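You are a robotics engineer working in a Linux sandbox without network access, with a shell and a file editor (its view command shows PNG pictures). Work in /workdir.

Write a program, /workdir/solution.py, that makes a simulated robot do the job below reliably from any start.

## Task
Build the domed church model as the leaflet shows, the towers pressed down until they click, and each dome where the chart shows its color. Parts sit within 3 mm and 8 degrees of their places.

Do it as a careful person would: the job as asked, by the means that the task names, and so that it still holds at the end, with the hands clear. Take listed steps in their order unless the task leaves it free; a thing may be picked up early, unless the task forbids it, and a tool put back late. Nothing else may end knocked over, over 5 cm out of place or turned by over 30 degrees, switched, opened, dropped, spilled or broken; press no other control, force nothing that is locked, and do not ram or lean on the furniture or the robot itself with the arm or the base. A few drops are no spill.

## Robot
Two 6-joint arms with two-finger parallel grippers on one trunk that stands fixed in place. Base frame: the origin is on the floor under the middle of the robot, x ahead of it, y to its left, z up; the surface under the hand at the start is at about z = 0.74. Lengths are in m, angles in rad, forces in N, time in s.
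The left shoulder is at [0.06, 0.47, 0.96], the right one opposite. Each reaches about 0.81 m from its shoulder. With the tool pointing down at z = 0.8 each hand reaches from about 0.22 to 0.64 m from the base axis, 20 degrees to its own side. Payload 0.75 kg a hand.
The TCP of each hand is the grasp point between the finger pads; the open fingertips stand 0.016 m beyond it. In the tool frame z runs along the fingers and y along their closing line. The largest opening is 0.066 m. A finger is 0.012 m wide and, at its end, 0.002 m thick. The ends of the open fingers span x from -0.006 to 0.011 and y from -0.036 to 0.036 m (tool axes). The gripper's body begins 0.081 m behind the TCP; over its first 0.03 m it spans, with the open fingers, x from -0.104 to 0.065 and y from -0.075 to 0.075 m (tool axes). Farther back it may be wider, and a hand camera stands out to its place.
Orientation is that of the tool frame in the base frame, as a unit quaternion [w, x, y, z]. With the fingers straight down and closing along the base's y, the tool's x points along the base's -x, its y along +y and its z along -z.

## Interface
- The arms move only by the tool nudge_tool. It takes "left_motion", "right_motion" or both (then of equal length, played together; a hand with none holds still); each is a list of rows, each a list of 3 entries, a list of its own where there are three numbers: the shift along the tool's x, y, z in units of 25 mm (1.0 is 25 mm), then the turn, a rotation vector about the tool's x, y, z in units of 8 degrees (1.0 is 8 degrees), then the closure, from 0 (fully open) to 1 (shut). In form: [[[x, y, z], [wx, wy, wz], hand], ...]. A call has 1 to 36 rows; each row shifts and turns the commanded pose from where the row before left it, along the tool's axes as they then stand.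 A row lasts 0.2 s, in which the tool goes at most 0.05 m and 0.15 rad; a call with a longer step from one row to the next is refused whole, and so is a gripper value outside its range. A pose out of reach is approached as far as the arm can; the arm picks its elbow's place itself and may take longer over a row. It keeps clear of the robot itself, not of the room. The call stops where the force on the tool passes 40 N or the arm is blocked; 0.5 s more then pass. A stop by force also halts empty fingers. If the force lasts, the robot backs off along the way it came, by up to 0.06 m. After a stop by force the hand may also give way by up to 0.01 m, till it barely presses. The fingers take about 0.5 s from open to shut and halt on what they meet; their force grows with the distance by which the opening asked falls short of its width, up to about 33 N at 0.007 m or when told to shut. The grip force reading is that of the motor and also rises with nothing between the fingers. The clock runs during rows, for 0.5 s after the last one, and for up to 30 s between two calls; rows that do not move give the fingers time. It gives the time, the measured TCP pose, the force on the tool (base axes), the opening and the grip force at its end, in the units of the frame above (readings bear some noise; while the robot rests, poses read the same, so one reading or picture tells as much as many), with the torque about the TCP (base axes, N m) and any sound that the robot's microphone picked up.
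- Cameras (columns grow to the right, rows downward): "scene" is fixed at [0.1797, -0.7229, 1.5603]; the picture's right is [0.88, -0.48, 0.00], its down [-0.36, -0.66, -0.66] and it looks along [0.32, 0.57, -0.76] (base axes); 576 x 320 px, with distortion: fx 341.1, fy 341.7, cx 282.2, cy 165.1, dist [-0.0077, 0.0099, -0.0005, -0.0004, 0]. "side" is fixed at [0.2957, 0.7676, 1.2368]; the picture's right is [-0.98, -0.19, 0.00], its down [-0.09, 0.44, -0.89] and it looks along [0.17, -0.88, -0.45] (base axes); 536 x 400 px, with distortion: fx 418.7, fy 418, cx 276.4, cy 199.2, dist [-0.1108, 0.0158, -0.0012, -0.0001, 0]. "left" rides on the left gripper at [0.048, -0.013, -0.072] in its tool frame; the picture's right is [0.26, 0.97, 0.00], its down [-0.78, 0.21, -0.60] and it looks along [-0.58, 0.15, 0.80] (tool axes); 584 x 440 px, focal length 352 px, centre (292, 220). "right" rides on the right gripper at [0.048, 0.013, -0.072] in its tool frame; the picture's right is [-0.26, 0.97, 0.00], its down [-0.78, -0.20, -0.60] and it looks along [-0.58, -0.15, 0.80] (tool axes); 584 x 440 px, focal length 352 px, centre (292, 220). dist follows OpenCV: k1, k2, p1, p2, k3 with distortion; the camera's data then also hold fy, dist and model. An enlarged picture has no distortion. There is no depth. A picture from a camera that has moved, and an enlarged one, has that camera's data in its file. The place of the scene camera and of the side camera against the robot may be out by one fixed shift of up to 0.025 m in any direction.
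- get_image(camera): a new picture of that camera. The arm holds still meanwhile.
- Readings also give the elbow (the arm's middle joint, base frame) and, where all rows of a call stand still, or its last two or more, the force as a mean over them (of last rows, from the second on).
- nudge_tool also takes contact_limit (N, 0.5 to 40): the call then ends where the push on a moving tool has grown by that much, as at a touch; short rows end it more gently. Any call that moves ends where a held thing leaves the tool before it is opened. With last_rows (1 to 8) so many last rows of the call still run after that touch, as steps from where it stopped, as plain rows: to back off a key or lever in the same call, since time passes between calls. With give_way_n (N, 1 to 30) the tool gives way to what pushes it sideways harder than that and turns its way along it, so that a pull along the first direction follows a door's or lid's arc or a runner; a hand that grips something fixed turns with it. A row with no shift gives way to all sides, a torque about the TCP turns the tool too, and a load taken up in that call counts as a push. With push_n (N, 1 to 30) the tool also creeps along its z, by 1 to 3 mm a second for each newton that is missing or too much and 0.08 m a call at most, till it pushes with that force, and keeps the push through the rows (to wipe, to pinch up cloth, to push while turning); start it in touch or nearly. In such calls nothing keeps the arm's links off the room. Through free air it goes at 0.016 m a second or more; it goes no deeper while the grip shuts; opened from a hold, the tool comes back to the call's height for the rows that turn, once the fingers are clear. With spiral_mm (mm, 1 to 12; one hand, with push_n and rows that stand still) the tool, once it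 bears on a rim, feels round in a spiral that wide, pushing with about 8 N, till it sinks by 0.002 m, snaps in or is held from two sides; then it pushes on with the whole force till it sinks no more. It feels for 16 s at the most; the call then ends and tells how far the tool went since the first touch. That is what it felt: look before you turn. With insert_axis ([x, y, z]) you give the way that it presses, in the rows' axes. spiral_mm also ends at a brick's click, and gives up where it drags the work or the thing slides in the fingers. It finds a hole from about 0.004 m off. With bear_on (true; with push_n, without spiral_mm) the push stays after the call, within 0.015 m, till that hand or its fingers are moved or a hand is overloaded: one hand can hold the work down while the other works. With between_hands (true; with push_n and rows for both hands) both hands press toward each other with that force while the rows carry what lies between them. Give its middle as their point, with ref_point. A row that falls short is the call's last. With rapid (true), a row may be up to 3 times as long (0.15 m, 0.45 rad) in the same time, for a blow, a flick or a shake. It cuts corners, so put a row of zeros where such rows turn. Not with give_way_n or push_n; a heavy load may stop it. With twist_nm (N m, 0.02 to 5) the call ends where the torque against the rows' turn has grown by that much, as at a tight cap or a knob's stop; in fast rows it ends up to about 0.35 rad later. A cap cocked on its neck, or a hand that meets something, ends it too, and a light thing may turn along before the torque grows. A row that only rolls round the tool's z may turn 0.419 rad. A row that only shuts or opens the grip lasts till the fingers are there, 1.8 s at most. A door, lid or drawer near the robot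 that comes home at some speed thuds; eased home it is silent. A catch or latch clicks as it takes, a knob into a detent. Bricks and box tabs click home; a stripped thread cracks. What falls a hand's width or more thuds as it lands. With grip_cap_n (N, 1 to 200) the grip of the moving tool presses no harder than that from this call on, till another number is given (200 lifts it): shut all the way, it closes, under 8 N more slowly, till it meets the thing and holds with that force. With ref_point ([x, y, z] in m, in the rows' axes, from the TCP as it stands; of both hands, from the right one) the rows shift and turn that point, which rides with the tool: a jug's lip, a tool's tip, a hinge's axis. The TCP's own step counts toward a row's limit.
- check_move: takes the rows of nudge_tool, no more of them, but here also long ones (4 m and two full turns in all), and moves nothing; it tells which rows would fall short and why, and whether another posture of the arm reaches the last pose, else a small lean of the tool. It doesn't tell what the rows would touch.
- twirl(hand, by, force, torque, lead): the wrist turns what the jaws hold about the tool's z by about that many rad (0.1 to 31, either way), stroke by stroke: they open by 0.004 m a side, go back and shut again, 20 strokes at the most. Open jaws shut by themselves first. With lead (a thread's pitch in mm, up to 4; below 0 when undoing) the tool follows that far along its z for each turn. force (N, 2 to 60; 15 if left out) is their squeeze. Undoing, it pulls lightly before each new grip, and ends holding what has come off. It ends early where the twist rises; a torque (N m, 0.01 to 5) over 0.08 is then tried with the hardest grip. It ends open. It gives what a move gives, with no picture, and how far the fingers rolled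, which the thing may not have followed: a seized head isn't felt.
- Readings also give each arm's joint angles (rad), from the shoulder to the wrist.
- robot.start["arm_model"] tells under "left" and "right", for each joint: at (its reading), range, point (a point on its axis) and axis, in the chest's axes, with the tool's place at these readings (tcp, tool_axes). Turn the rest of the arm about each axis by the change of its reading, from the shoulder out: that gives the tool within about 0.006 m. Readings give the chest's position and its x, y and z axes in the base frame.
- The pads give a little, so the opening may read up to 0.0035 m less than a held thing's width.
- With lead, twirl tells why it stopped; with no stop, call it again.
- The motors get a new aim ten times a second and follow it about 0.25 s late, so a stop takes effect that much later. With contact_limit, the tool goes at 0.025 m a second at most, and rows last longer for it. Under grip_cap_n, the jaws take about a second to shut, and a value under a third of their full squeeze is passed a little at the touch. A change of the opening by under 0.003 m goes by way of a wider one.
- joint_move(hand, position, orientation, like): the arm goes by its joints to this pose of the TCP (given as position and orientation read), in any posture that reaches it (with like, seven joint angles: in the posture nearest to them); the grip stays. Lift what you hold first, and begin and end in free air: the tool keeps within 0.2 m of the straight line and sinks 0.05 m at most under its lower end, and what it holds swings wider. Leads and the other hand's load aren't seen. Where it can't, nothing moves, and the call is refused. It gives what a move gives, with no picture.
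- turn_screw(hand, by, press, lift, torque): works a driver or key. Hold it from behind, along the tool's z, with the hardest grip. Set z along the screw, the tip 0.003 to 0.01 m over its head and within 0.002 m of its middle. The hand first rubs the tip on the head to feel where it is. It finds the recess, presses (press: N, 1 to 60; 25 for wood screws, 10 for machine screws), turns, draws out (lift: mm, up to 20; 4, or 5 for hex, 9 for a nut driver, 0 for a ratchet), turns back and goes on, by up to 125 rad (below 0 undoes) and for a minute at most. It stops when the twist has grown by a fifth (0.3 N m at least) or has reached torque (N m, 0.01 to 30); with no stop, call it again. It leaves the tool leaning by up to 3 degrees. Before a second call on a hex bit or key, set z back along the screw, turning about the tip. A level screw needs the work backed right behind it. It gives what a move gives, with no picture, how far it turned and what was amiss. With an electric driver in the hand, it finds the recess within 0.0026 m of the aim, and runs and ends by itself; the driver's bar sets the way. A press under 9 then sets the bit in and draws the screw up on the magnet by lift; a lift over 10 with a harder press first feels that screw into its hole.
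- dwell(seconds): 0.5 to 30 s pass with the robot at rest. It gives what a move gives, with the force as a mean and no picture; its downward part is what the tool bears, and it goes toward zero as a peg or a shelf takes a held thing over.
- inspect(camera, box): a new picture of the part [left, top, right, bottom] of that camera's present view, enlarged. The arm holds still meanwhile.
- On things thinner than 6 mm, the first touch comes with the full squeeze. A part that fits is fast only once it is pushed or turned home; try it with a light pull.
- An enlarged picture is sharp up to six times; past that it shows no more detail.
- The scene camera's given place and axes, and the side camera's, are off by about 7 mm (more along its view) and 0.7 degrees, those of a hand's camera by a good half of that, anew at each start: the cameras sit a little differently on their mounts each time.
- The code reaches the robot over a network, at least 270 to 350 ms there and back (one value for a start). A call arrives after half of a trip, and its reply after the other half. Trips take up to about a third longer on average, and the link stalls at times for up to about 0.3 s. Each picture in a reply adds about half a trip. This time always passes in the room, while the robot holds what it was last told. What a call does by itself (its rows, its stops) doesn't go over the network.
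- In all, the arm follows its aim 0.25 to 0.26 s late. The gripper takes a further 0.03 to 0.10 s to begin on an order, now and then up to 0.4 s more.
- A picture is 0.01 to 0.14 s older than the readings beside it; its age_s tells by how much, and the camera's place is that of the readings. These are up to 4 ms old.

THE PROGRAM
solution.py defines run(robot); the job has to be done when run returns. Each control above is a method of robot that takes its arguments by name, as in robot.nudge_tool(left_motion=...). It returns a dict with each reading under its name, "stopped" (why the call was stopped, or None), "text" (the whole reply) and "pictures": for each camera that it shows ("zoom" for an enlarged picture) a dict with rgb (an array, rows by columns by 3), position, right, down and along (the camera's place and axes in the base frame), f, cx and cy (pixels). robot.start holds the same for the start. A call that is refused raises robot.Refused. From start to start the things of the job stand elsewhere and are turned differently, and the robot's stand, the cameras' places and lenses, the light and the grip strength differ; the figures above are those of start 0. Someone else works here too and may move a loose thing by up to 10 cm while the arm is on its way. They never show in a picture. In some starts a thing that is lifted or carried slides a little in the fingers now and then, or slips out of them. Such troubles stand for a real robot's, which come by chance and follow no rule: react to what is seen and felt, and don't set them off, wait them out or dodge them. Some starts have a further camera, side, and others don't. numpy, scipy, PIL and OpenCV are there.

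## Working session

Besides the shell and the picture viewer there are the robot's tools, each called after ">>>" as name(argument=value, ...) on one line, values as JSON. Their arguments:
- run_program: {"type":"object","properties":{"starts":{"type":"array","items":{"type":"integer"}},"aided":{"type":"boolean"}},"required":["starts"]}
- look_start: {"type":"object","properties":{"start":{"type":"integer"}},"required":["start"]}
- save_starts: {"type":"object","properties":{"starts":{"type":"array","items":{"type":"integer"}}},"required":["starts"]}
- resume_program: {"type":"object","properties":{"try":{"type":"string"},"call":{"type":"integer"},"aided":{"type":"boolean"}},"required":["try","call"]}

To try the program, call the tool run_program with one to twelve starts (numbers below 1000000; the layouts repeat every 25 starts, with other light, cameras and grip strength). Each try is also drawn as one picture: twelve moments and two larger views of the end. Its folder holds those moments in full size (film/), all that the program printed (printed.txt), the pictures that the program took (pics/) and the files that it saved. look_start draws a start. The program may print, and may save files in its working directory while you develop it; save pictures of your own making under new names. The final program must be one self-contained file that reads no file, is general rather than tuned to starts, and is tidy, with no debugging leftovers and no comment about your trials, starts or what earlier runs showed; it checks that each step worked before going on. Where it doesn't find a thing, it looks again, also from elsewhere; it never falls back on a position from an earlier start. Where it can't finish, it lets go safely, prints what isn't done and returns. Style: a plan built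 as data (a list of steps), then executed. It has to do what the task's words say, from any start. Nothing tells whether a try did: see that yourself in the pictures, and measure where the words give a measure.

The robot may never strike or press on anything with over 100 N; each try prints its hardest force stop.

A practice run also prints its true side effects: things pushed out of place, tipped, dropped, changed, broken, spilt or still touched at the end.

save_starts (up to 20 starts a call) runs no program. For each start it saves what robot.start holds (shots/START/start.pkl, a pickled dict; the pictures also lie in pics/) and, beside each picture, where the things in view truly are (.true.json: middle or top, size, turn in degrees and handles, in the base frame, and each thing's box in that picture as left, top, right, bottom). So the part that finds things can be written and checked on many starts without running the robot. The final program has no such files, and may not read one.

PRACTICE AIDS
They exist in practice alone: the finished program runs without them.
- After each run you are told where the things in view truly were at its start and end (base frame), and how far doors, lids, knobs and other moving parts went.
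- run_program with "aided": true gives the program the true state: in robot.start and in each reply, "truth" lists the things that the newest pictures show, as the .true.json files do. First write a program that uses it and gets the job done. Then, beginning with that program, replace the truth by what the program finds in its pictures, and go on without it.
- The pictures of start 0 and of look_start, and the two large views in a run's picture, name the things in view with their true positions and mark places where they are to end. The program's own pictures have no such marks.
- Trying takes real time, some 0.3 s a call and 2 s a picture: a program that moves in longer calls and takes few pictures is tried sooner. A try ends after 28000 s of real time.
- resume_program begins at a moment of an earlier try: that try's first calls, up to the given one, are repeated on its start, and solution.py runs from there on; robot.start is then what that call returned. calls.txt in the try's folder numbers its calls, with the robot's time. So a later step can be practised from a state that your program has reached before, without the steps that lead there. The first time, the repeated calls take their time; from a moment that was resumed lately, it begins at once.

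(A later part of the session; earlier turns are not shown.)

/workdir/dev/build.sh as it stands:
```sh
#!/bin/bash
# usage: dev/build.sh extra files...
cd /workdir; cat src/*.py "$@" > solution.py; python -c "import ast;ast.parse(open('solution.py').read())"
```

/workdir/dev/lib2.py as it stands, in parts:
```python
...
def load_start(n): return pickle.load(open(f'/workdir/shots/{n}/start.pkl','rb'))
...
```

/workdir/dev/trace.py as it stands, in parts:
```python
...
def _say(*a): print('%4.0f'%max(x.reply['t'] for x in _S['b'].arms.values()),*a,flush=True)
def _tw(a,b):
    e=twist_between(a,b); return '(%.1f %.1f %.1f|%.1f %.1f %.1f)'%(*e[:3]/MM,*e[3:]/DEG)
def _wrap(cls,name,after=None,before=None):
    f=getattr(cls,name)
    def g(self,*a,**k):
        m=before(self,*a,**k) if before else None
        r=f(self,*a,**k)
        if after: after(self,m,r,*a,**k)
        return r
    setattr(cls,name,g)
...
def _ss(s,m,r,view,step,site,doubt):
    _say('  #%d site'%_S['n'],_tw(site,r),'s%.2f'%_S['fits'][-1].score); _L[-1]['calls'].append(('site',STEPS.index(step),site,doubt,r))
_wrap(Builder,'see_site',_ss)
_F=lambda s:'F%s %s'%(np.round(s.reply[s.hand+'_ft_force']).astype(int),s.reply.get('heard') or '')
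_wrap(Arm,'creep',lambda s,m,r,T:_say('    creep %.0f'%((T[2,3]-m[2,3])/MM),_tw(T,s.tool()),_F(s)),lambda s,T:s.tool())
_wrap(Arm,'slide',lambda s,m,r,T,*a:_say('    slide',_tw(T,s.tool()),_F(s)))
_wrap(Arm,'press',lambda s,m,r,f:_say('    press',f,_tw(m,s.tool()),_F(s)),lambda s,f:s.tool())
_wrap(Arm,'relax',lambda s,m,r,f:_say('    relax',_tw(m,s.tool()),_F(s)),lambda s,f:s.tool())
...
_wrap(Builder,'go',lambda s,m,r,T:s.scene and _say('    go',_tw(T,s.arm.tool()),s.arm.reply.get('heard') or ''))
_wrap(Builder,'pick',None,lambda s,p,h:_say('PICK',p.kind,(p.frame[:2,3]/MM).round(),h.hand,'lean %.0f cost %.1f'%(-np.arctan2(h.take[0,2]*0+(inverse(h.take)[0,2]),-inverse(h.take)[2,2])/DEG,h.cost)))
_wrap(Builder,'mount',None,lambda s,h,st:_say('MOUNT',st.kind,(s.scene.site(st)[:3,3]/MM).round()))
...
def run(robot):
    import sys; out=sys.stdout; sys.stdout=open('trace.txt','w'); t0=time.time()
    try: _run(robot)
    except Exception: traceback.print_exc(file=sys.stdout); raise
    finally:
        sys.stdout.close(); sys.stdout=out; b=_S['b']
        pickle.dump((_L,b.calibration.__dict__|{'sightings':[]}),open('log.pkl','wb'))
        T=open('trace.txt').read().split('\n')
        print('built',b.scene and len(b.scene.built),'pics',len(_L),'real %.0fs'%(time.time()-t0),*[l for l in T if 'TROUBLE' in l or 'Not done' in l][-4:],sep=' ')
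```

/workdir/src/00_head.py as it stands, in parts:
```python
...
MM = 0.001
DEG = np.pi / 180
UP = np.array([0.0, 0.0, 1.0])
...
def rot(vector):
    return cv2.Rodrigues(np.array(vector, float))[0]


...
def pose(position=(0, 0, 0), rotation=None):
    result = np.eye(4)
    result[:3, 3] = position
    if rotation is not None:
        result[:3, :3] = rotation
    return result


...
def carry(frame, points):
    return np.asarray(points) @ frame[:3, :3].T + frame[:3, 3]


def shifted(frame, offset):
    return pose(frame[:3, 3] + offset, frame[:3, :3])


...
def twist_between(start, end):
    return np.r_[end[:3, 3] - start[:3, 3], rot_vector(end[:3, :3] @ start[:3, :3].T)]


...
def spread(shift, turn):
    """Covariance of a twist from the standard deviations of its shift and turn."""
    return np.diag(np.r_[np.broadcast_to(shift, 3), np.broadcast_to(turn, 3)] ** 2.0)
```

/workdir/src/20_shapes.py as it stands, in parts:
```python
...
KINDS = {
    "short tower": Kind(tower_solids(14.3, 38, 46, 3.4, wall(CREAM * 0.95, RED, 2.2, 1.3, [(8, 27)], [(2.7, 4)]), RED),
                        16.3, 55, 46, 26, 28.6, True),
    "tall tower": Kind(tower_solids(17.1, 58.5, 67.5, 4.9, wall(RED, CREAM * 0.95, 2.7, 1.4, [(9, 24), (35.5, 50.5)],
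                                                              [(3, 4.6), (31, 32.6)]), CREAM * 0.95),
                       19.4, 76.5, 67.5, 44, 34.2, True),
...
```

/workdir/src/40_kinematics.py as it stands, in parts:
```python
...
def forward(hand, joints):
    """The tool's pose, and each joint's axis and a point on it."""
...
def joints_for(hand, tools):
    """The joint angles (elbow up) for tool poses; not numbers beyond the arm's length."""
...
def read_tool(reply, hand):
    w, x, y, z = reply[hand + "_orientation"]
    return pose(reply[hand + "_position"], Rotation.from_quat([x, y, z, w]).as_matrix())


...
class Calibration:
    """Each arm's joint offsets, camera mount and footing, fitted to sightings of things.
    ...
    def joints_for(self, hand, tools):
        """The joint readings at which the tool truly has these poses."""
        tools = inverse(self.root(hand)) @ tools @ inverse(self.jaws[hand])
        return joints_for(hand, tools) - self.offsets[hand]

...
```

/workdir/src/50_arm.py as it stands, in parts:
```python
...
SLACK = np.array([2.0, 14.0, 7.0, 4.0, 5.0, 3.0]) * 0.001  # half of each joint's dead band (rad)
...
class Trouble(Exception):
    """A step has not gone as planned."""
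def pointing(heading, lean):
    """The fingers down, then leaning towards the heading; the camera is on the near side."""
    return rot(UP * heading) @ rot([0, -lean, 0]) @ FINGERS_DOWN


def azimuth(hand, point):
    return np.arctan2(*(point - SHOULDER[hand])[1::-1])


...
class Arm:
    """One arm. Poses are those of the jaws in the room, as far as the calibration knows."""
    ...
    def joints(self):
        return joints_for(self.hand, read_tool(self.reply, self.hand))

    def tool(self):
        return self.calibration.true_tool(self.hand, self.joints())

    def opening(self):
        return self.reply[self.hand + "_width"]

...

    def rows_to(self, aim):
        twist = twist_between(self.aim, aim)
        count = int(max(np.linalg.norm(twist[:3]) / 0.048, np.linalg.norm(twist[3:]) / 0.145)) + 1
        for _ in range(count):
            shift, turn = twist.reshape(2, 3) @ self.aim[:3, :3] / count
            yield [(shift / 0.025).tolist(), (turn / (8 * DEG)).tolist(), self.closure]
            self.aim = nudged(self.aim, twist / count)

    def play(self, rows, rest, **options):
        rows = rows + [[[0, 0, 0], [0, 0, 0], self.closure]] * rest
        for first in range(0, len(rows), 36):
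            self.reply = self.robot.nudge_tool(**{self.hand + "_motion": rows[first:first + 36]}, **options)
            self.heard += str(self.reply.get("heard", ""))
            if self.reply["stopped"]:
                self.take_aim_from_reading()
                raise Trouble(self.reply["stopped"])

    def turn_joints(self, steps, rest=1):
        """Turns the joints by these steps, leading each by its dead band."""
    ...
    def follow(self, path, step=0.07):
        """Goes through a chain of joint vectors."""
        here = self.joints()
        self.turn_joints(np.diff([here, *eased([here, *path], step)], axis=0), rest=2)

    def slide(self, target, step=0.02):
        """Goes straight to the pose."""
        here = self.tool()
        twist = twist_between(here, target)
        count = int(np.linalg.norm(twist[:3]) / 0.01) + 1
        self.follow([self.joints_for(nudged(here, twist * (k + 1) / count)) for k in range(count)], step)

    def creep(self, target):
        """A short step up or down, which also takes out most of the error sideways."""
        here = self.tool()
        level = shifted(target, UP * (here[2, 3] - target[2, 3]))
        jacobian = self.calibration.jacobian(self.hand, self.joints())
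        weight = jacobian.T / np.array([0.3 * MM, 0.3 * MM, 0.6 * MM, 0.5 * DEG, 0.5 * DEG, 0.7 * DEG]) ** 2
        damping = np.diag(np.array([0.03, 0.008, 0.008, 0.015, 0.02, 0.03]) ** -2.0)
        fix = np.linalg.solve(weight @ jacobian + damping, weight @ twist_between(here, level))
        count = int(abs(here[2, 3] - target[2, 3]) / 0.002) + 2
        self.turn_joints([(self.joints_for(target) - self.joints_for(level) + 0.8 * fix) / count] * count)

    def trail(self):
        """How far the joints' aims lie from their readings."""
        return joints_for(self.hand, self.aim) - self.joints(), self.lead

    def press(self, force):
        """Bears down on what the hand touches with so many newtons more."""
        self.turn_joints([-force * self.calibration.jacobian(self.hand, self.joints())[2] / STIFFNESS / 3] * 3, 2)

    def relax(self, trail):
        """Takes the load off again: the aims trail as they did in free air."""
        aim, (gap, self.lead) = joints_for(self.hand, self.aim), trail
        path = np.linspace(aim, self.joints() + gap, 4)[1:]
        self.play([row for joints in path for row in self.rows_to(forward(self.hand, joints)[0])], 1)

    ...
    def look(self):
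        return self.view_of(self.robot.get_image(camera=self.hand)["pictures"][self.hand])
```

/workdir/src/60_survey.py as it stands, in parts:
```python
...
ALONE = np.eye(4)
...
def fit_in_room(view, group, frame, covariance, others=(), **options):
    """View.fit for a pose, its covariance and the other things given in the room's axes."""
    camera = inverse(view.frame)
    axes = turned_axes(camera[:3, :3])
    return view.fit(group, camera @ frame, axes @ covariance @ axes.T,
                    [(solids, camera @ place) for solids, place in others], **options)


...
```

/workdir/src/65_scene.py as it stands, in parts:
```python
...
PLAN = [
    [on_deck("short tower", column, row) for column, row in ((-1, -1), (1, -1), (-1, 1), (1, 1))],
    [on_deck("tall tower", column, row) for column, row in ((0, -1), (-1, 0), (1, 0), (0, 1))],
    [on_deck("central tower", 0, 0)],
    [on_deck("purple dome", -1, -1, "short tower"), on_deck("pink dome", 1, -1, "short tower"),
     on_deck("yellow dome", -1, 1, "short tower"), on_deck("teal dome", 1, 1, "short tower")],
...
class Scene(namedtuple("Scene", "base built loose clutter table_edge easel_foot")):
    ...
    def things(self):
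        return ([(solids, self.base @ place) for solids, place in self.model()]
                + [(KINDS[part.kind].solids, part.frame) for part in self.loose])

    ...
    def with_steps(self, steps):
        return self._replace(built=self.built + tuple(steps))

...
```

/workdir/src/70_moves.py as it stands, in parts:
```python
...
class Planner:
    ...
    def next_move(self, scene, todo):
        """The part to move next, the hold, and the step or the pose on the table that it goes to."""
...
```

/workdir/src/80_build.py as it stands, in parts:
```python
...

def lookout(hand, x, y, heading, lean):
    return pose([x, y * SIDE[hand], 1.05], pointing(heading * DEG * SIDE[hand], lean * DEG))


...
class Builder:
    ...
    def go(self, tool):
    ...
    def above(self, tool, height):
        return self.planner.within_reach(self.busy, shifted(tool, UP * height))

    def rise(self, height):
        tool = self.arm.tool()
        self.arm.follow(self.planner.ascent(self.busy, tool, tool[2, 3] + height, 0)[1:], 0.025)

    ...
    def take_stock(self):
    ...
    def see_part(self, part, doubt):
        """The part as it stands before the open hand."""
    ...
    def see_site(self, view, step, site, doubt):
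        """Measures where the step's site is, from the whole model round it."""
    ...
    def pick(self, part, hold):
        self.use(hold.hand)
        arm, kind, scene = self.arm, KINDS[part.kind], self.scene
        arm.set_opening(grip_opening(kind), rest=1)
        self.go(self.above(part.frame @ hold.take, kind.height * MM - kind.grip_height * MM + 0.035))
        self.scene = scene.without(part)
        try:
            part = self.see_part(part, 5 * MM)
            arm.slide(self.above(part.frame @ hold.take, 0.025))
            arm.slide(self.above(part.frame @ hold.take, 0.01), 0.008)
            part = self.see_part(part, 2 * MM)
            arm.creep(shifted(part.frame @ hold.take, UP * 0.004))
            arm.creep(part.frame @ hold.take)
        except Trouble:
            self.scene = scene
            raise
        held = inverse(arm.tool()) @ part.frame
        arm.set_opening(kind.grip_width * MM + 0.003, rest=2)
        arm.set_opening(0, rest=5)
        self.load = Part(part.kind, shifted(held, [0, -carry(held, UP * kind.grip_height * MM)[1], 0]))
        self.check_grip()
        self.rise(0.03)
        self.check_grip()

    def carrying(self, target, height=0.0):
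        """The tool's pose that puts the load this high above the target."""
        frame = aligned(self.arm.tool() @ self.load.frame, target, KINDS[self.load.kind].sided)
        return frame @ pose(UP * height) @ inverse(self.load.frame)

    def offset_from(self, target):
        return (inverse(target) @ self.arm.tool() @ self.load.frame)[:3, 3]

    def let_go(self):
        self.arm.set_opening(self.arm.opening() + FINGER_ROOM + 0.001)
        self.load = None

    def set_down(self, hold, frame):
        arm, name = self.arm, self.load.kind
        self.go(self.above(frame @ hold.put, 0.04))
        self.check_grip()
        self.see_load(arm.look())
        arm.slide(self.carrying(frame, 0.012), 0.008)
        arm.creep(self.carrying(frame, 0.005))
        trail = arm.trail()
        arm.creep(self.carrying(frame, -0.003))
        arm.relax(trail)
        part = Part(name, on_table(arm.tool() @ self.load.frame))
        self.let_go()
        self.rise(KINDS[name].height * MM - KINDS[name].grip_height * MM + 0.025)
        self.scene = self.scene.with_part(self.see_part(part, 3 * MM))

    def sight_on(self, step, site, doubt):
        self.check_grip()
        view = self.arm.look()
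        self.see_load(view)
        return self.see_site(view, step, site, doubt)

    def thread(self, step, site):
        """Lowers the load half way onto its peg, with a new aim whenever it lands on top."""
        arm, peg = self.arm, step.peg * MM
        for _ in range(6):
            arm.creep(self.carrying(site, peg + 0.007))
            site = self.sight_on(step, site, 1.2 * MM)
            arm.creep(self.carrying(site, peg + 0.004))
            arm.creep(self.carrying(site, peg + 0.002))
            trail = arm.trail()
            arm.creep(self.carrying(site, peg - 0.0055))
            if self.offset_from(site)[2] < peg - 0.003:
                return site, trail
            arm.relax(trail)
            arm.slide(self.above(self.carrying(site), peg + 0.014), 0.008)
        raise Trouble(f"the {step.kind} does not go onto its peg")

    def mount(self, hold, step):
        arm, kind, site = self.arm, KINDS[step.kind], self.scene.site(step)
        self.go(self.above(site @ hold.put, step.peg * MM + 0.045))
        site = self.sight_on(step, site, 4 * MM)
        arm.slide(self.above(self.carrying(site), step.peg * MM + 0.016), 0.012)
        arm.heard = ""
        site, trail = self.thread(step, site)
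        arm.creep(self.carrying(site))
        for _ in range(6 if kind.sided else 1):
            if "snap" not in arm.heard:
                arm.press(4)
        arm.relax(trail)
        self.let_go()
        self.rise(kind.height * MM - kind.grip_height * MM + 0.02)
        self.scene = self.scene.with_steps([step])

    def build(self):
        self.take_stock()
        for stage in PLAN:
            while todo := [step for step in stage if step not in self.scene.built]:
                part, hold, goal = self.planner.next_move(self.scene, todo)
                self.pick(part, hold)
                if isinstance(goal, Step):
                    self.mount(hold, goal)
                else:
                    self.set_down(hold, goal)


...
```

```bash
cd /workdir && python -c "
import pickle,numpy as np
np.set_printoptions(precision=1,suppress=True,linewidth=200)
O=[pickle.load(open('runs/023_start%d/log.pkl'%n,'rb')) for n in (3,4)]
for k in O[0]:
    print(k); print(np.c_[np.array(O[0][k])[:,:9],np.array(O[1][k])[:,:9]]*1000)
"
```

```text
28/2/6
[[  0.9   0.4   5.1  -0.6  -6.4  -6.4   3.    8.6  -2.    0.4   2.8   5.7   1.4  -6.4  -8.4  14.2   7.6  -2. ]
 [  0.4   0.2   4.7  -0.6  -8.4  -3.4   3.    7.6  -2.   -0.3   1.8   3.7  -0.6  -6.4  -1.4  14.2   1.6  -4. ]
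 [  1.6   0.8   3.9  -0.6  -3.4  -8.4   3.    7.6  -2.   -0.    1.8   4.5  -0.6  -6.4  -3.4  14.2   3.6  -4. ]
 [  0.4   0.5   4.6  -0.6  -6.4  -5.4   3.    7.6   0.    0.9   1.2   4.3  -2.6  -6.4  -5.4  14.2   1.6  -6. ]
 [  0.7   0.4   5.7  -0.6  -8.4  -6.4   3.   10.6   0.    1.4   1.5   4.   -2.6  -3.4  -8.4  14.2   3.6  -6. ]
 [ -0.3   0.1   5.2  -0.6 -10.4   0.6   3.    7.6   1.    0.3   1.4   3.6  -2.6  -4.4  -3.4  15.2   1.6  -6. ]]
28/2/16
[[ -0.5   0.1   5.1   1.4 -10.4   0.6   3.    7.6   1.    0.5   1.6   3.9  -2.6  -4.4  -5.4  15.2   3.6  -6. ]
 [ -0.4   0.1   5.3  -0.6 -10.4   0.6   3.    7.6   1.    1.6   2.    4.7  -2.6  -3.4 -10.4  15.2   5.6  -6. ]
 [ -0.3   0.3   5.6  -0.6 -10.4  -5.4   3.   10.6   1.    2.4   2.4   4.6  -2.6  -1.4 -13.4  15.2   7.6  -6. ]
 [ -1.   -0.    6.4  -0.6 -13.4   0.6   3.    8.6   0.    2.2   2.3   5.5  -2.6  -1.4 -15.4  15.2  10.6  -6. ]
 [ -1.   -0.5   6.5  -0.6 -15.4   1.6   3.    8.6   0.    2.5   2.5   5.5  -2.6  -1.4 -17.4  15.2  10.6  -6. ]
 [ -1.7  -0.8   6.9  -0.6 -15.4   1.6   3.   10.6   0.    2.8   2.8   5.9  -2.6   0.6 -20.4  15.2  14.6  -6. ]]
14/2/6 rest 12
[[ -1.5  -0.5   6.1  -0.6 -13.4   1.6   3.   10.6   0.    3.1   3.    4.5  -2.6   3.6 -22.4  15.2  12.6  -6. ]
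 [ -2.4  -1.1   4.4  -0.6 -13.4   7.6   3.    7.6   0.    2.4   2.5   3.5  -2.6   3.6 -19.4  15.2  12.6  -6. ]
 [ -2.   -0.9   4.7  -0.6 -13.4   5.6   3.    7.6   0.    2.3   2.6   3.3  -2.6   5.6 -19.4  15.2  12.6  -6. ]
 [ -1.1  -0.4   5.9  -0.6 -11.4   0.6   3.   10.6   0.    1.5   2.1   1.5  -2.6   5.6 -13.4  15.2  10.6  -6. ]
 [ -1.9  -0.7   4.7  -0.6 -11.4   1.6   3.   10.6   0.    2.4   2.6   2.9  -2.6   5.6 -19.4  15.2  10.6  -6. ]
 [ -1.5  -0.4   4.   -0.6 -11.4   5.6   3.    5.6   0.    1.7   2.3   1.4  -2.6   5.6 -13.4  15.2   7.6  -6. ]]
14/2/16
[[ -1.1  -0.2   5.3  -0.6 -11.4  -1.4   3.   12.6   0.    1.5   2.2   1.   -2.6   5.6 -12.4  15.2   5.6  -6. ]
 [ -0.4   0.4   4.9  -0.6  -8.4  -3.4   3.    8.6   0.    2.3   2.6   1.9  -2.6   3.6 -13.4  15.2   3.6  -6. ]
 [  1.1   0.8   5.9  -0.6  -6.4 -10.4   3.   12.6   0.    1.4   2.3   0.4  -2.6   3.6  -8.4  15.2   0.6  -6. ]
 [  1.4   1.2   4.4  -0.6  -1.4 -12.4   3.   12.6   0.    1.7   2.5   0.7  -2.6   3.6  -8.4  15.2   0.6  -6. ]
 [  2.5   1.7   3.4  -0.6   3.6 -19.4   3.   15.6   0.    0.6   2.   -0.7  -2.6   3.6  -3.4  15.2  -1.4  -6. ]
 [  3.2   2.1   4.1  -0.6   3.6 -20.4   3.   14.6   0.    0.2   1.5  -1.6  -2.6   3.6   0.6  15.2  -3.4  -6. ]]
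14/16/2
[[  2.6   1.8   3.3  -0.6   3.6 -19.4   3.   12.6   0.   -0.    1.8  -1.   -2.6   3.6  -1.4  15.2  -3.4  -6. ]
 [  0.3   0.4   0.5  -0.6   3.6  -8.4   3.   10.6   0.    2.1   2.6   2.   -2.6   3.6 -12.4  15.2   1.6  -6. ]
 [ -0.2   0.2   0.2  -0.6   3.6  -6.4   3.    8.6   0.    1.4   2.    0.9  -2.6   2.6  -8.4  15.2   1.6  -6. ]
 [ -0.6   0.1  -0.   -0.6   2.6  -5.4   3.    8.6   0.    1.3   1.9   1.1  -2.6   2.6  -8.4  15.2   3.6  -6. ]
 [ -1.2  -0.    0.4  -0.6  -1.4  -1.4   3.    8.6   0.    1.9   2.3   2.4  -2.6   2.6 -12.4  15.2   5.6  -6. ]
 [ -2.3  -0.7   1.9  -0.6  -6.4   1.6   3.   12.6   0.    1.9   2.4   4.1  -2.6   2.6 -19.4  15.2  12.6  -6. ]]
14/2/10
[[ -1.3  -0.1   4.1  -0.6  -8.4  -1.4   3.   10.6   0.    2.    2.6   3.1  -2.6   2.6 -15.4  15.2   8.6  -6. ]
 [ -0.9   0.2   4.7  -0.6  -8.4  -3.4   3.   12.6   0.    1.7   2.4   3.1  -2.6   2.6 -15.4  15.2   8.6  -6. ]
 [  0.2   0.5   5.6  -0.6  -8.4  -6.4   3.   12.6   0.    1.4   2.4   2.2  -2.6   2.6 -10.4  15.2   3.6  -6. ]
 [  0.1   0.5   5.8  -0.6  -8.4  -8.4   3.   14.6   0.    1.9   2.4   2.7  -2.6   2.6 -13.4  15.2   5.6  -6. ]
 [  0.4   0.7   6.5  -0.6  -8.4 -10.4   3.   14.6   0.    1.5   2.2   2.2  -2.6   2.6 -12.4  15.2   5.6  -6. ]
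 [  0.4   0.7   6.4  -0.6  -8.4 -10.4   3.   14.6   0.    1.6   2.3   2.2  -2.6   2.6 -12.4  15.2   5.6  -6. ]]
14/2/30
[[  0.7   0.7   4.1  -0.6  -3.4  -6.4   3.    7.6   0.    1.3   2.1   0.9  -2.6   2.6  -6.4  15.2  -1.4  -6. ]
 [  0.4   0.6   3.1  -0.6  -4.4  -3.4   3.    5.6   0.    1.8   2.3   1.4  -2.6   2.6  -8.4  15.2   0.6  -6. ]
 [  0.1   0.3   1.8  -0.6  -3.4   0.6   3.    0.6   0.    2.    2.6   0.2  -2.6   3.6  -6.4  15.2  -5.4  -6. ]
 [ -0.3   0.1   0.6  -0.6  -3.4   1.6   3.   -1.4   0.    1.1   2.3  -1.9  -2.6   3.6   0.6  15.2  -8.4  -6. ]
 [ -1.1  -0.3  -1.1  -0.6  -3.4   8.6   3.   -6.4   0.    1.6   2.4  -2.6  -2.6   7.6  -3.4  15.2 -10.4  -6. ]
 [ -1.3  -0.4  -2.2  -0.6  -3.4  12.6   3.  -12.4   0.    2.    2.5  -3.4  -2.6   9.6  -1.4  15.2 -13.4  -6. ]]
28/2/32
[[ -0.4   0.1  -2.2  -0.6   0.6   8.6   3.  -10.4   0.    1.2   2.2  -5.3  -2.6   9.6   7.6  15.2 -22.4  -6. ]
 [  2.6   1.6  -4.3  -0.6  12.6  -6.4   3.   -8.4   0.   -0.    1.8  -8.5  -2.6  10.6  12.6  15.2 -27.4  -6. ]
 [  3.4   2.   -5.6  -0.6  17.6 -10.4   3.  -10.4   0.   -0.9   1.1  -8.9  -2.6   5.6  21.6  15.2 -33.4  -6. ]
 [  5.1   2.9  -5.5  -0.6  23.6 -17.4   3.   -8.4   0.   -0.9   1.   -9.5  -2.6   7.6  22.6  15.2 -38.4  -6. ]
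 [  6.4   3.4  -6.6  -0.6  30.6 -24.4   3.   -6.4   0.   -2.2   0.6 -12.   -2.6   5.6  31.6  15.2 -45.4  -6. ]
 [  7.2   3.9  -8.2  -0.6  35.6 -27.4   3.   -8.4   0.   -1.9   0.5 -13.   -2.6   7.6  35.6  15.2 -50.4  -6. ]]
28/2/6 again
[[  7.6   4.1  -6.7  -0.6  31.6 -29.4   3.   -6.4   0.   -2.7   0.2 -13.5  -2.6   5.6  40.6  15.2 -52.4  -6. ]
 [  6.5   3.6  -8.2  -0.6  31.6 -24.4   3.  -12.4   1.   -2.1   0.4 -13.   -2.6   7.6  36.6  15.2 -50.4  -6. ]
 [  6.3   3.5  -8.2  -0.6  31.6 -24.4   3.  -10.4   1.   -1.8   0.6 -13.5  -2.6   9.6  35.6  15.2 -50.4  -6. ]
 [  5.7   3.2  -9.7  -0.6  31.6 -19.4   3.  -13.4   1.   -1.7   0.9 -13.7  -2.6   9.6  33.6  15.2 -50.4  -6. ]
 [  5.9   3.4  -7.   -0.6  28.6 -20.4   3.  -10.4   1.   -1.5   0.9 -14.1  -2.6  10.6  33.6  15.2 -52.4  -6. ]
 [  6.2   3.6  -7.5  -0.6  30.6 -22.4   3.  -12.4   1.   -0.8   1.1 -14.6  -2.6  12.6  31.6  15.2 -52.4  -6. ]]
```

```bash
cd /workdir && cat > dev/x9.py <<'EOF'


import pickle
def run(robot):
    c=Calibration(robot.start); a=Arm(robot,'right',c); out={}
    p=np.array([0.50,-0.25,0.95]); Q=2*np.pi/4096
    a.follow([a.joints_for(pose(p,pointing(azimuth('right',p),10*DEG)))])
    q0=joints_for('right',a.aim)
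    def to(q): return list(a.rows_to(forward('right',q)[0]))
    def rec(key): out.setdefault(key,[]).append(np.r_[a.joints()-q0,twist_between(a.aim,read_tool(a.reply,'right'))[:3]])
    for j in (0,2,1,4):
        e=np.eye(6)[j]
        for s in (0,0,0.3,0.6,0.9,1.2,1.5,2.0,2.7,0):
            rows=to(q0-e*26*Q)
            for k in range(1,25): rows+=to(q0-e*Q*(26+s*k))
            a.play(rows+to(q0-e*26*Q)+to(q0),1); rec(j)
    pickle.dump(out,open('log.pkl','wb'))
EOF
dev/build.sh dev/x9.py
```

```text
(no output)
```

>>> run_program(starts=[3], aided=true)

```text
start 3: the program ran to its end; ended at 261 s after 41 calls; force stops 0; side effects: none; picture: runs/024_start3/film.png
truly, at the start (base frame, m): church model base middle [0.514, -0.242, 0.763], turned 84.0 degrees; small dome middle [0.354, -0.477, 0.766], turned -119.0 degrees; small dome middle [0.632, -0.044, 0.766], turned 156.0 degrees; small dome middle [0.373, -0.617, 0.766], turned -14.0 degrees; small dome middle [0.483, 0.048, 0.766], turned -179.0 degrees; large dome middle [0.315, -0.139, 0.77], turned -94.0 degrees; large dome middle [0.711, -0.488, 0.77], turned -74.0 degrees; large dome middle [0.312, -0.038, 0.77], turned -92.0 degrees; large dome middle [0.687, -0.315, 0.77], turned -24.0 degrees; tent spire middle [0.475, -0.558, 0.773], turned 159.0 degrees; top dome middle [0.693, -0.436, 0.763], turned 92.0 degrees; model tree middle [0.398, 0.138, 0.762], turned -98.0 degrees; short tower middle [0.557, 0.064, 0.767], turned -112.0 degrees; short tower middle [0.33, -0.301, 0.767], turned -64.0 degrees; short tower middle [0.543, 0.14, 0.767], turned 79.0 degrees; short tower middle [0.381, -0.562, 0.767], turned -25.0 degrees
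truly, at the end (base frame, m): church model base middle [0.514, -0.242, 0.763], turned 84.0 degrees; small dome middle [0.354, -0.477, 0.766], turned -119.0 degrees; small dome middle [0.632, -0.044, 0.766], turned 156.0 degrees; small dome middle [0.373, -0.617, 0.766], turned -14.0 degrees; small dome middle [0.483, 0.048, 0.766], turned -179.0 degrees; large dome middle [0.315, -0.139, 0.77], turned -94.0 degrees; large dome middle [0.711, -0.488, 0.77], turned -74.0 degrees; large dome middle [0.312, -0.038, 0.77], turned -92.0 degrees; large dome middle [0.687, -0.315, 0.77], turned -24.0 degrees; tent spire middle [0.475, -0.558, 0.773], turned 159.0 degrees; top dome middle [0.693, -0.436, 0.763], turned 92.0 degrees; model tree middle [0.398, 0.138, 0.762], turned -98.0 degrees; short tower middle [0.557, 0.064, 0.767], turned -112.0 degrees; short tower middle [0.33, -0.301, 0.767], turned -64.0 degrees; short tower middle [0.543, 0.14, 0.767], turned 79.0 degrees; short tower middle [0.381, -0.562, 0.767], turned -25.0 degrees
```

```bash
cd /workdir && python -c "
import pickle,numpy as np
np.set_printoptions(precision=1,suppress=True,linewidth=200)
O=pickle.load(open('runs/024_start3/log.pkl','rb'))
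for k in O:
    print(k); print(np.array(O[k])*1000)
"
```

```text
0
[[-1.9  0.1 -4.9  0.8  4.5  1.1  0.7 -0.5  1.4]
 [-4.2 -0.6 -1.1  1.2  1.4 -1.3  0.8 -1.6  0.6]
 [ 3.1  0.2 -0.   0.4  1.6  6.2 -1.   1.3 -0.1]
 [-1.4  1.9 -1.2  0.1  5.4  1.8 -0.4 -0.9 -0.7]
 [-6.2  2.1 -3.1 10.   9.2 -1.8 -0.4 -1.5 -0.3]
 [-7.7  2.  -2.7  7.1  3.5 -6.8  1.1 -2.2 -0.2]
 [-1.6  3.3 -9.3  7.1 12.7 -2.5 -0.3  0.5  1. ]
 [-7.1  4.1 -3.9  8.1  6.6 -8.4  0.6 -1.9 -0.9]
 [-1.2  3.5 -4.2  4.4  6.  -1.3 -0.2  0.2 -0.5]
 [-1.1  4.9 -4.7  8.2 10.4 -4.4 -1.2  0.5 -1.2]]
2
[[ -0.    4.6 -11.8   3.2   8.5   0.3   1.    1.2   1.3]
 [ -0.3   5.1  -4.4   4.3   4.5  -0.4  -0.1   0.7  -1.2]
 [ -0.6   4.7  -5.    5.9   1.1  -5.6   0.6   1.2  -0.7]
 [ -1.1   4.4  -6.9   8.8   6.9  -4.6  -0.1   1.2  -0.1]
 [ -0.7   4.6   1.2   5.7   3.4  -5.1  -1.3   0.2  -2.7]
 [ -0.5   2.1  -1.2   5.8  -0.1  -5.5  -0.1   0.9  -0.6]
 [ -2.9   1.4  17.8   5.4 -12.   -5.4  -2.1  -1.5  -6. ]
 [ -2.8   1.3  16.    7.5 -10.5  -6.   -2.1  -1.   -5.4]
 [  1.1   0.8   0.4   4.8 -10.6   0.4   1.1   2.2  -0.1]
 [  1.3  -1.6  -0.1   4.8  -7.8   0.6   0.7   2.1   1.1]]
1
[[  1.1  -9.3  11.1   6.2 -15.6  -2.1  -0.6   1.6   1.5]
 [  0.1  -8.4  19.8   7.9 -19.3  -3.7  -2.    0.7  -1.6]
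 [ -0.1 -12.7  21.4   4.8 -20.   -2.9  -1.9  -0.   -0. ]
 [ -0.2  -8.6  24.4   5.1 -25.3  -1.1  -1.8   0.1  -2.8]
 [  1.8 -16.2  22.3   5.4 -13.5  -1.1  -3.7   0.3   1.2]
 [ -1.8 -21.   29.4  10.1 -26.9  -6.4  -2.6  -0.2   1.7]
 [  0.8 -18.8  27.6   5.6 -24.6  -0.3  -2.8   0.2   1.1]
 [ -1.6 -19.7  24.7   9.1 -19.2  -7.8  -2.8  -0.4   2.3]
 [ -2.7 -11.9  22.9   9.1 -16.9  -8.9  -2.6  -0.9  -1. ]
 [ -4.9 -15.3  18.5  10.  -17.5 -13.7  -1.   -1.1   2.1]]
4
[[ -4.8 -13.5  25.2  11.2 -30.3 -14.2  -0.5  -0.6  -0.5]
 [ -2.8 -12.1  23.8   8.6 -19.6  -8.9  -2.3  -0.9  -1.1]
 [ -2.6 -11.6  22.3  10.7 -27.3  -7.4  -0.8   0.4  -0.6]
 [ -2.6 -10.   19.2  10.5 -25.8  -5.4  -0.3   0.6  -0.4]
 [ -1.6  -9.6  20.3   8.  -26.9  -1.5  -0.4   0.6  -0.9]
 [ -1.1  -7.8  17.3   8.8 -15.4  -7.1  -1.9   0.3  -1.2]
 [ -1.1  -2.9   5.8   7.4 -12.8  -2.7   0.5   1.2  -0. ]
 [ -0.2  -2.9  12.3   7.1 -21.1  -5.7   0.2   1.5  -1.8]
 [ -1.   -2.   13.7   9.6 -23.8  -9.3   0.3   1.6  -2.6]
 [ -1.6  -1.2  10.4   8.3 -19.1 -11.9   0.5   1.1  -2.1]]
```

```bash
cd /workdir && cat > dev/t_q.py <<'EOF'
exec(open('/workdir/dev/lib2.py').read())
class FR:
    def __init__(s,st): s.start=st; s.calls=[]
    def nudge_tool(s,right_motion): s.calls.append(right_motion); return dict(s.start,stopped=None)
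D=[]
for n in (3,4):
    st=load_start(n); r=FR(st); c=Calibration(st); a=Arm(r,'right',c)
    p=np.array([0.50,-0.25,0.90]); a.follow([a.joints_for(pose(p,pointing(azimuth('right',p),10*DEG)))]); A=a.aim.copy()
    def seg(z0,z1,n): return [r for k in range(1,n+1) for r in a.rows_to(shifted(A,UP*(z0+(z1-z0)*k/n)))]
    O=pickle.load(open('runs/023_start%d/log.pkl'%n,'rb'))
    for key,h,up,down,rest in (('28/2/6',.028,2,6,1),('28/2/16',.028,2,16,1),('14/2/6 rest 12',.014,2,6,12),('14/2/16',.014,2,16,1),('14/16/2',.014,16,2,1),('14/2/10',.014,2,10,1),('14/2/30',.014,2,30,1),('28/2/32',.028,2,32,1),('28/2/6 again',.028,2,6,1)):
        rows=np.array([r[0] for r in seg(0,h,up)+seg(h,0,down)])
        o=np.array(O[key])[:,:3]@A[:3,:3]; sl=np.polyfit(np.arange(6),o,1)[0]/MM
        print(n,key,rows[0].round(4),rows[-1].round(4),'drift',sl.round(2)); D.append((rows,sl))
res=[]
for q in np.r_[np.geomspace(0.0005,0.03,4000)]:
    for name,f in (('round',np.round),('trunc',np.trunc),('floor',np.floor)):
        e=np.array([(f(rows/q)*q).sum(0)*25-sl for rows,sl in D]); res.append((np.sqrt((e[:,[0,2]]**2).mean()),q,name))
print(np.sqrt((np.array([sl for _,sl in D])[:,[0,2]]**2).mean())); print(sorted(res)[:6])
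EOF
python dev/t_q.py
```

```text
3 28/2/6 [-0.094 -0.001 -0.552] [0.031 0.    0.184] drift [ 0.15  0.05 -0.15]
3 28/2/16 [-0.094 -0.001 -0.552] [0.012 0.    0.069] drift [ 0.23 -0.06 -0.43]
3 14/2/6 rest 12 [-0.047 -0.    -0.276] [0.016 0.    0.092] drift [-0.05  0.03  0.25]
3 14/2/16 [-0.047 -0.    -0.276] [0.006 0.    0.035] drift [-0.91  0.01  0.5 ]
3 14/16/2 [-0.006 -0.    -0.035] [0.047 0.    0.276] drift [0.95 0.02 0.06]
3 14/2/10 [-0.047 -0.    -0.276] [0.009 0.    0.055] drift [-0.46 -0.02 -0.42]
3 14/2/30 [-0.047 -0.    -0.276] [0.003 0.    0.018] drift [ 0.7  -0.02  1.19]
3 28/2/32 [-0.094 -0.001 -0.552] [0.006 0.    0.035] drift [-1.43 -0.01  1.31]
3 28/2/6 again [-0.094 -0.001 -0.552] [0.031 0.    0.184] drift [0.29 0.03 0.01]
4 28/2/6 [-0.109  0.001 -0.549] [ 0.036 -0.     0.183] drift [ 0.02 -0.29  0.28]
4 28/2/16 [-0.109  0.001 -0.549] [ 0.014 -0.     0.069] drift [-0.52  0.01 -0.28]
4 14/2/6 rest 12 [-0.055  0.    -0.275] [ 0.018 -0.     0.091] drift [0.35 0.   0.49]
4 14/2/16 [-0.055  0.    -0.275] [ 0.007 -0.     0.034] drift [0.46 0.01 0.51]
4 14/16/2 [-0.007  0.    -0.034] [ 0.055 -0.     0.275] drift [-0.4  -0.06 -0.71]
4 14/2/10 [-0.055  0.    -0.275] [ 0.011 -0.     0.055] drift [ 0.12 -0.03  0.17]
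4 14/2/30 [-0.055  0.    -0.275] [ 0.004 -0.     0.018] drift [0.12 0.02 1.01]
4 28/2/32 [-0.109  0.001 -0.549] [ 0.007 -0.     0.034] drift [ 0.98 -0.03  1.25]
4 28/2/6 again [-0.109  0.001 -0.549] [ 0.036 -0.     0.183] drift [-0.31  0.01  0.32]
0.6281112022856818
[(np.float64(0.20208349694098515), np.float64(0.0039958338651493045), 'round'), (np.float64(0.2021547833036834), np.float64(0.003999927063126017), 'round'), (np.float64(0.2022280997295612), np.float64(0.004004024454037236), 'round'), (np.float64(0.20230345017752283), np.float64(0.004008126042178054), 'round'), (np.float64(0.20854552663708806), np.float64(0.004012231831847976), 'round'), (np.float64(0.22057331328398672), np.float64(0.003967298521611725), 'round')]
```

```bash
cd /workdir && cat > dev/t_q2.py <<'EOF'
exec(open('/workdir/dev/lib2.py').read())
class FR:
    def __init__(s,st): s.start=st; s.calls=[]
    def nudge_tool(s,right_motion): s.calls.append(right_motion); return dict(s.start,stopped=None)
st=load_start(3); r=FR(st); c=Calibration(st); a=Arm(r,'right',c); A0=a.aim.copy()
p=np.array([0.50,-0.25,0.95]); Q=2*np.pi/4096
a.follow([a.joints_for(pose(p,pointing(azimuth('right',p),10*DEG)))]); q0=joints_for('right',a.aim)
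def to(q): return list(a.rows_to(forward('right',q)[0]))
for j in (0,2,1,4):
    e=np.eye(6)[j]
    for s in (0,0,0.3,0.6,0.9,1.2,1.5,2.0,2.7,0):
        rows=to(q0-e*26*Q)
        for k in range(1,25): rows+=to(q0-e*Q*(26+s*k))
        a.play(rows+to(q0-e*26*Q)+to(q0),1)
O=pickle.load(open('runs/024_start3/log.pkl','rb')); obs=np.vstack([O[j] for j in (0,2,1,4)])[:,:6]
for qs,qr in ((1e-9,1e-9),(1e-4,1e-9),(1e-4,1e-4),(1e-4,1e-3),(1e-4,0.1*DEG),(1e-4,0.01*DEG),(1e-4,5e-4),(1e-4,2e-3)):
    A=A0.copy(); P=[]
    for rows in r.calls:
        for s,w,_ in rows: A=A@pose(np.round(np.array(s)*.025/qs)*qs,rot(np.round(np.array(w)*8*DEG/qr)*qr))
        P.append(joints_for('right',A)-q0)
    e=(obs-np.array(P[-40:])).reshape(4,10,6); print(qs,qr,(np.diff(e,axis=1).reshape(-1,6).std(0)/2**.5*1000).round(1),(e.reshape(-1,6).std(0)*1000).round(1))
EOF
python dev/t_q2.py
```

```text
1e-09 1e-09 [1.9 1.9 4.1 1.9 4.2 2.8] [ 2.3  7.8 12.4  2.8 13.1  4.2]
0.0001 1e-09 [1.7 1.7 4.1 1.9 4.  2.7] [2.  6.3 7.3 2.9 9.4 4.8]
0.0001 0.0001 [1.6 1.7 4.1 1.8 4.1 2.5] [1.8 6.3 7.3 2.4 9.4 4.3]
0.0001 0.001 [2.1 2.3 4.7 3.1 6.  4.4] [ 2.6 20.  33.2  5.5 47.8  7.5]
0.0001 0.0017453292519943296 [ 2.1  3.8  7.1  3.8 10.9  6.3] [ 7.8  7.5 10.  20.  15.5 16.4]
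0.0001 0.00017453292519943296 [1.7 1.7 4.2 1.8 4.  2.7] [1.9 5.1 5.1 2.  4.5 3.5]
0.0001 0.0005 [1.7 1.8 3.9 2.  4.3 3.3] [2.1 5.5 7.4 2.6 9.4 6.2]
0.0001 0.002 [ 2.1  4.3  8.5  3.8 12.1  5.8] [ 8.  11.9 19.6 20.  26.5 10.1]
```

```bash
cd /workdir && python - <<'EOF'
import re
p='src/50_arm.py'; s=open(p).read()
a=s.index("    def rows_to(self, aim):"); b=s.index("    def play(self")
s=s[:a]+'''    def rows_to(self, aim):
        """Rows that move the aim there, in the robot's own steps of 0.1 mm and 0.01 degrees."""
        twist = twist_between(self.aim, aim)
        count = int(max(np.linalg.norm(twist[:3]) / 0.047, np.linalg.norm(twist[3:]) / 0.145)) + 1
        for left in range(count, 0, -1):
            shift, turn = twist_between(self.aim, aim).reshape(2, 3) @ self.aim[:3, :3] / left
            shift, turn = shift.round(4), (turn / DEG).round(2)
            yield [(shift / 0.025).tolist(), (turn / 8).tolist(), self.closure]
            self.aim = self.aim @ pose(shift, rot(turn * DEG))

'''+s[b:]
a=s.index("    def creep(self, target):"); b=s.index("    def trail(self):")
s=s[:a]+'''    def descent(self, tool, depth):
        """How the joints turn when the tool goes straight down from this pose."""
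        return self.joints_for(shifted(tool, -UP * depth)) - self.joints_for(tool)

    def settle(self, target, tolerance, point=(0, 0, 0)):
        """Hops down to the pose until this point of the tool is within the tolerance sideways.

        Every hop ends with all joints turning the same way, so friction holds them back
        alike each time and the last miss can be allowed for.
        """
        down = self.descent(target, 0.005)
        down = np.copysign(np.maximum(np.abs(down), SLACK), down)
        for share in (1, 1, 0.8, 0.6, 0.6, 0.6):
            fix = share * (self.joints_for(target) - self.joints())
            self.turn_joints([(fix - down) / 2] * 2 + [down / 5] * 5)
            miss = carry(self.tool(), point) - carry(target, point)
            if np.hypot(*miss[:2]) < tolerance and abs(miss[2]) < 1.5 * MM:
                break

    def sink(self, depth):
        count = int(abs(depth) / 0.0015) + 1
        self.turn_joints([self.descent(self.tool(), depth) / count] * count)

'''+s[b:]
open(p,'w').write(s)

p='src/80_build.py'; s=open(p).read()
s=s.replace('''            arm.slide(self.above(part.frame @ hold.take, 0.025))
            arm.slide(self.above(part.frame @ hold.take, 0.01), 0.008)
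            part = self.see_part(part, 2 * MM)
            arm.creep(shifted(part.frame @ hold.take, UP * 0.004))
            arm.creep(part.frame @ hold.take)
''','''            arm.slide(self.above(part.frame @ hold.take, 0.03))
            arm.slide(self.above(part.frame @ hold.take, 0.01), 0.008)
            part = self.see_part(part, 2 * MM)
            arm.settle(part.frame @ hold.take, 0.9 * MM)
''')
s=s.replace('''        arm.creep(self.carrying(frame, 0.005))
        trail = arm.trail()
        arm.creep(self.carrying(frame, -0.003))
''','''        arm.settle(self.carrying(frame, 0.005), 2 * MM)
        trail = arm.trail()
        arm.sink(self.offset_from(frame)[2] + 0.003)
''')
a=s.index("    def thread(self, step, site):"); b=s.index("    def build(self):")
s=s[:a]+'''    def thread(self, step, site):
        """Lowers the load most of the way onto its peg, with a new aim whenever it lands on top."""
        arm, peg = self.arm, step.peg * MM
        for aside in TRIES:
            site = self.sight_on(step, site, 1.2 * MM)
            target = self.carrying(site @ pose(np.r_[aside, 0] * MM), peg + 0.004)
            arm.settle(target, 0.45 * MM, self.load.frame[:3, 3])
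            trail = arm.trail()
            arm.sink(self.offset_from(site)[2] - peg + 0.006)
            if self.offset_from(site)[2] < peg - 0.0035:
                return site, trail
            arm.relax(trail)
            arm.slide(self.above(arm.tool(), 0.009), 0.008)
        raise Trouble(f"the {step.kind} does not go onto its peg")

    def mount(self, hold, step):
        arm, kind, site = self.arm, KINDS[step.kind], self.scene.site(step)
        self.go(self.above(site @ hold.put, step.peg * MM + 0.045))
        site = self.sight_on(step, site, 4 * MM)
        arm.slide(self.above(self.carrying(site), step.peg * MM + 0.012), 0.012)
        arm.heard = ""
        site, trail = self.thread(step, site)
        arm.sink(self.offset_from(site)[2] + 0.001)
        for _ in range(6 if kind.sided else 1):
            if "snap" not in arm.heard:
                arm.press(4)
        arm.relax(trail)
        self.let_go()
        self.rise(kind.height * MM - kind.grip_height * MM + 0.02)
        self.check_mounted(step, site)
        self.scene = self.scene.with_steps([step])

    def check_mounted(self, step, site):
        view, kind = self.arm.look(), KINDS[step.kind]
        site = self.see_site(view, step, site, 2 * MM)
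        fit = fit_in_room(view, [(kind.solids, ALONE)], site, spread(2.5 * MM, 2 * DEG), self.scene.things())
        return fit, twist_between(site, view.frame @ fit.frame)

'''+s[b:]
s=s.replace('''def lookout(hand''','''# Where the load is aimed at its peg, try by try (mm)
TRIES = [(0, 0)] * 3 + [(np.cos(angle), np.sin(angle)) for angle in np.arange(7) * 3 * 2 * np.pi / 7]


def lookout(hand''')
open(p,'w').write(s)

p='dev/trace.py'; s=open(p).read()
s=s.replace("""_wrap(Arm,'creep',lambda s,m,r,T:_say('    creep %.0f'%((T[2,3]-m[2,3])/MM),_tw(T,s.tool()),_F(s)),lambda s,T:s.tool())
""","""def _off(s):
    b=_S['b']; st=_S.get('site'); 
    if st is None or not b.load: return ''
    e=(s.tool()@b.load.frame)[:3,3]-st[:3,3]; az=azimuth(s.hand,st[:3,3]); e=rot(-UP*az)@e/MM
    return 'foot r%.1f t%.1f z%.1f'%tuple(e)
_wrap(Arm,'sink',lambda s,m,r,d:_say('    sink %.1f'%(d/MM),_tw(shifted(m,-UP*d),s.tool()),_off(s),_F(s)),lambda s,d:s.tool())
def _sb(s,T,tol,point=(0,0,0)): _S['hop']=(T,point,[])
def _sa(s,m,r,T,*a): _say('    settle',*_S['hop'][2],_tw(T,s.tool()),_off(s)); _S['hop']=None
_wrap(Arm,'settle',_sa,_sb)
def _tj(s,m,r,*a,**k):
    _S.setdefault('trail',[]).append((s.hand,s.joints(),joints_for(s.hand,s.aim),s.lead,s.reply[s.hand+'_ft_force'],s.opening(),_S['n']))
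    if _S.get('hop'): T,p,l=_S['hop']; l.append('[%.1f %.1f %.1f]'%tuple(rot(-UP*azimuth(s.hand,T[:3,3]))@(carry(s.tool(),p)-carry(T,p))/MM))
_wrap(Arm,'turn_joints',_tj)
_wrap(Builder,'check_mounted',lambda s,m,r,*a:_say('  #%d mounted s%.2f'%(_S['n'],r[0].score),r[1][:3]/MM,r[1][3:]/DEG,s.arm.heard))
""")
s=s.replace("""    _say('  #%d site'%_S['n'],""","""    _S['site']=r; _say('  #%d site'%_S['n'],""")
s=s.replace("""_say('    press',f,_tw(m,s.tool()),_F(s))""","""_say('    press',f,_off(s),_F(s))""")
s=s.replace("""_wrap(Builder,'pick',None,lambda s,p,h:_say(""","""_wrap(Builder,'pick',None,lambda s,p,h:_S.update(site=None) or _say(""")
s=s.replace("""pickle.dump((_L,b.calibration.__dict__|{'sightings':[]}),""","""pickle.dump((_L,b.calibration.__dict__|{'sightings':[]},_S.get('trail')),""")
open(p,'w').write(s)
EOF
cat > dev/short.py <<'EOF'


def _build(self):
    self.take_stock()
    far=lambda st:max(st,key=lambda s:self.scene.site(s)[0,3])
    for stage in [[far(s)] for s in PLAN[:6]]+[[s] for s in PLAN[6][::-1]]:
        for k in range(4):
            todo=[step for step in stage if step not in self.scene.built]
            if not todo: break
            try:
                part, hold, goal = self.planner.next_move(self.scene, todo)
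                self.pick(part, hold)
                if isinstance(goal, Step): self.mount(hold, goal)
                else: self.set_down(hold, goal)
            except Trouble as t:
                if self.load: raise
                if 'no grip' in str(t): break
                self.take_stock()
Builder.build=_build
EOF
dev/build.sh dev/short.py dev/trace.py
```

```text
(no output)
```

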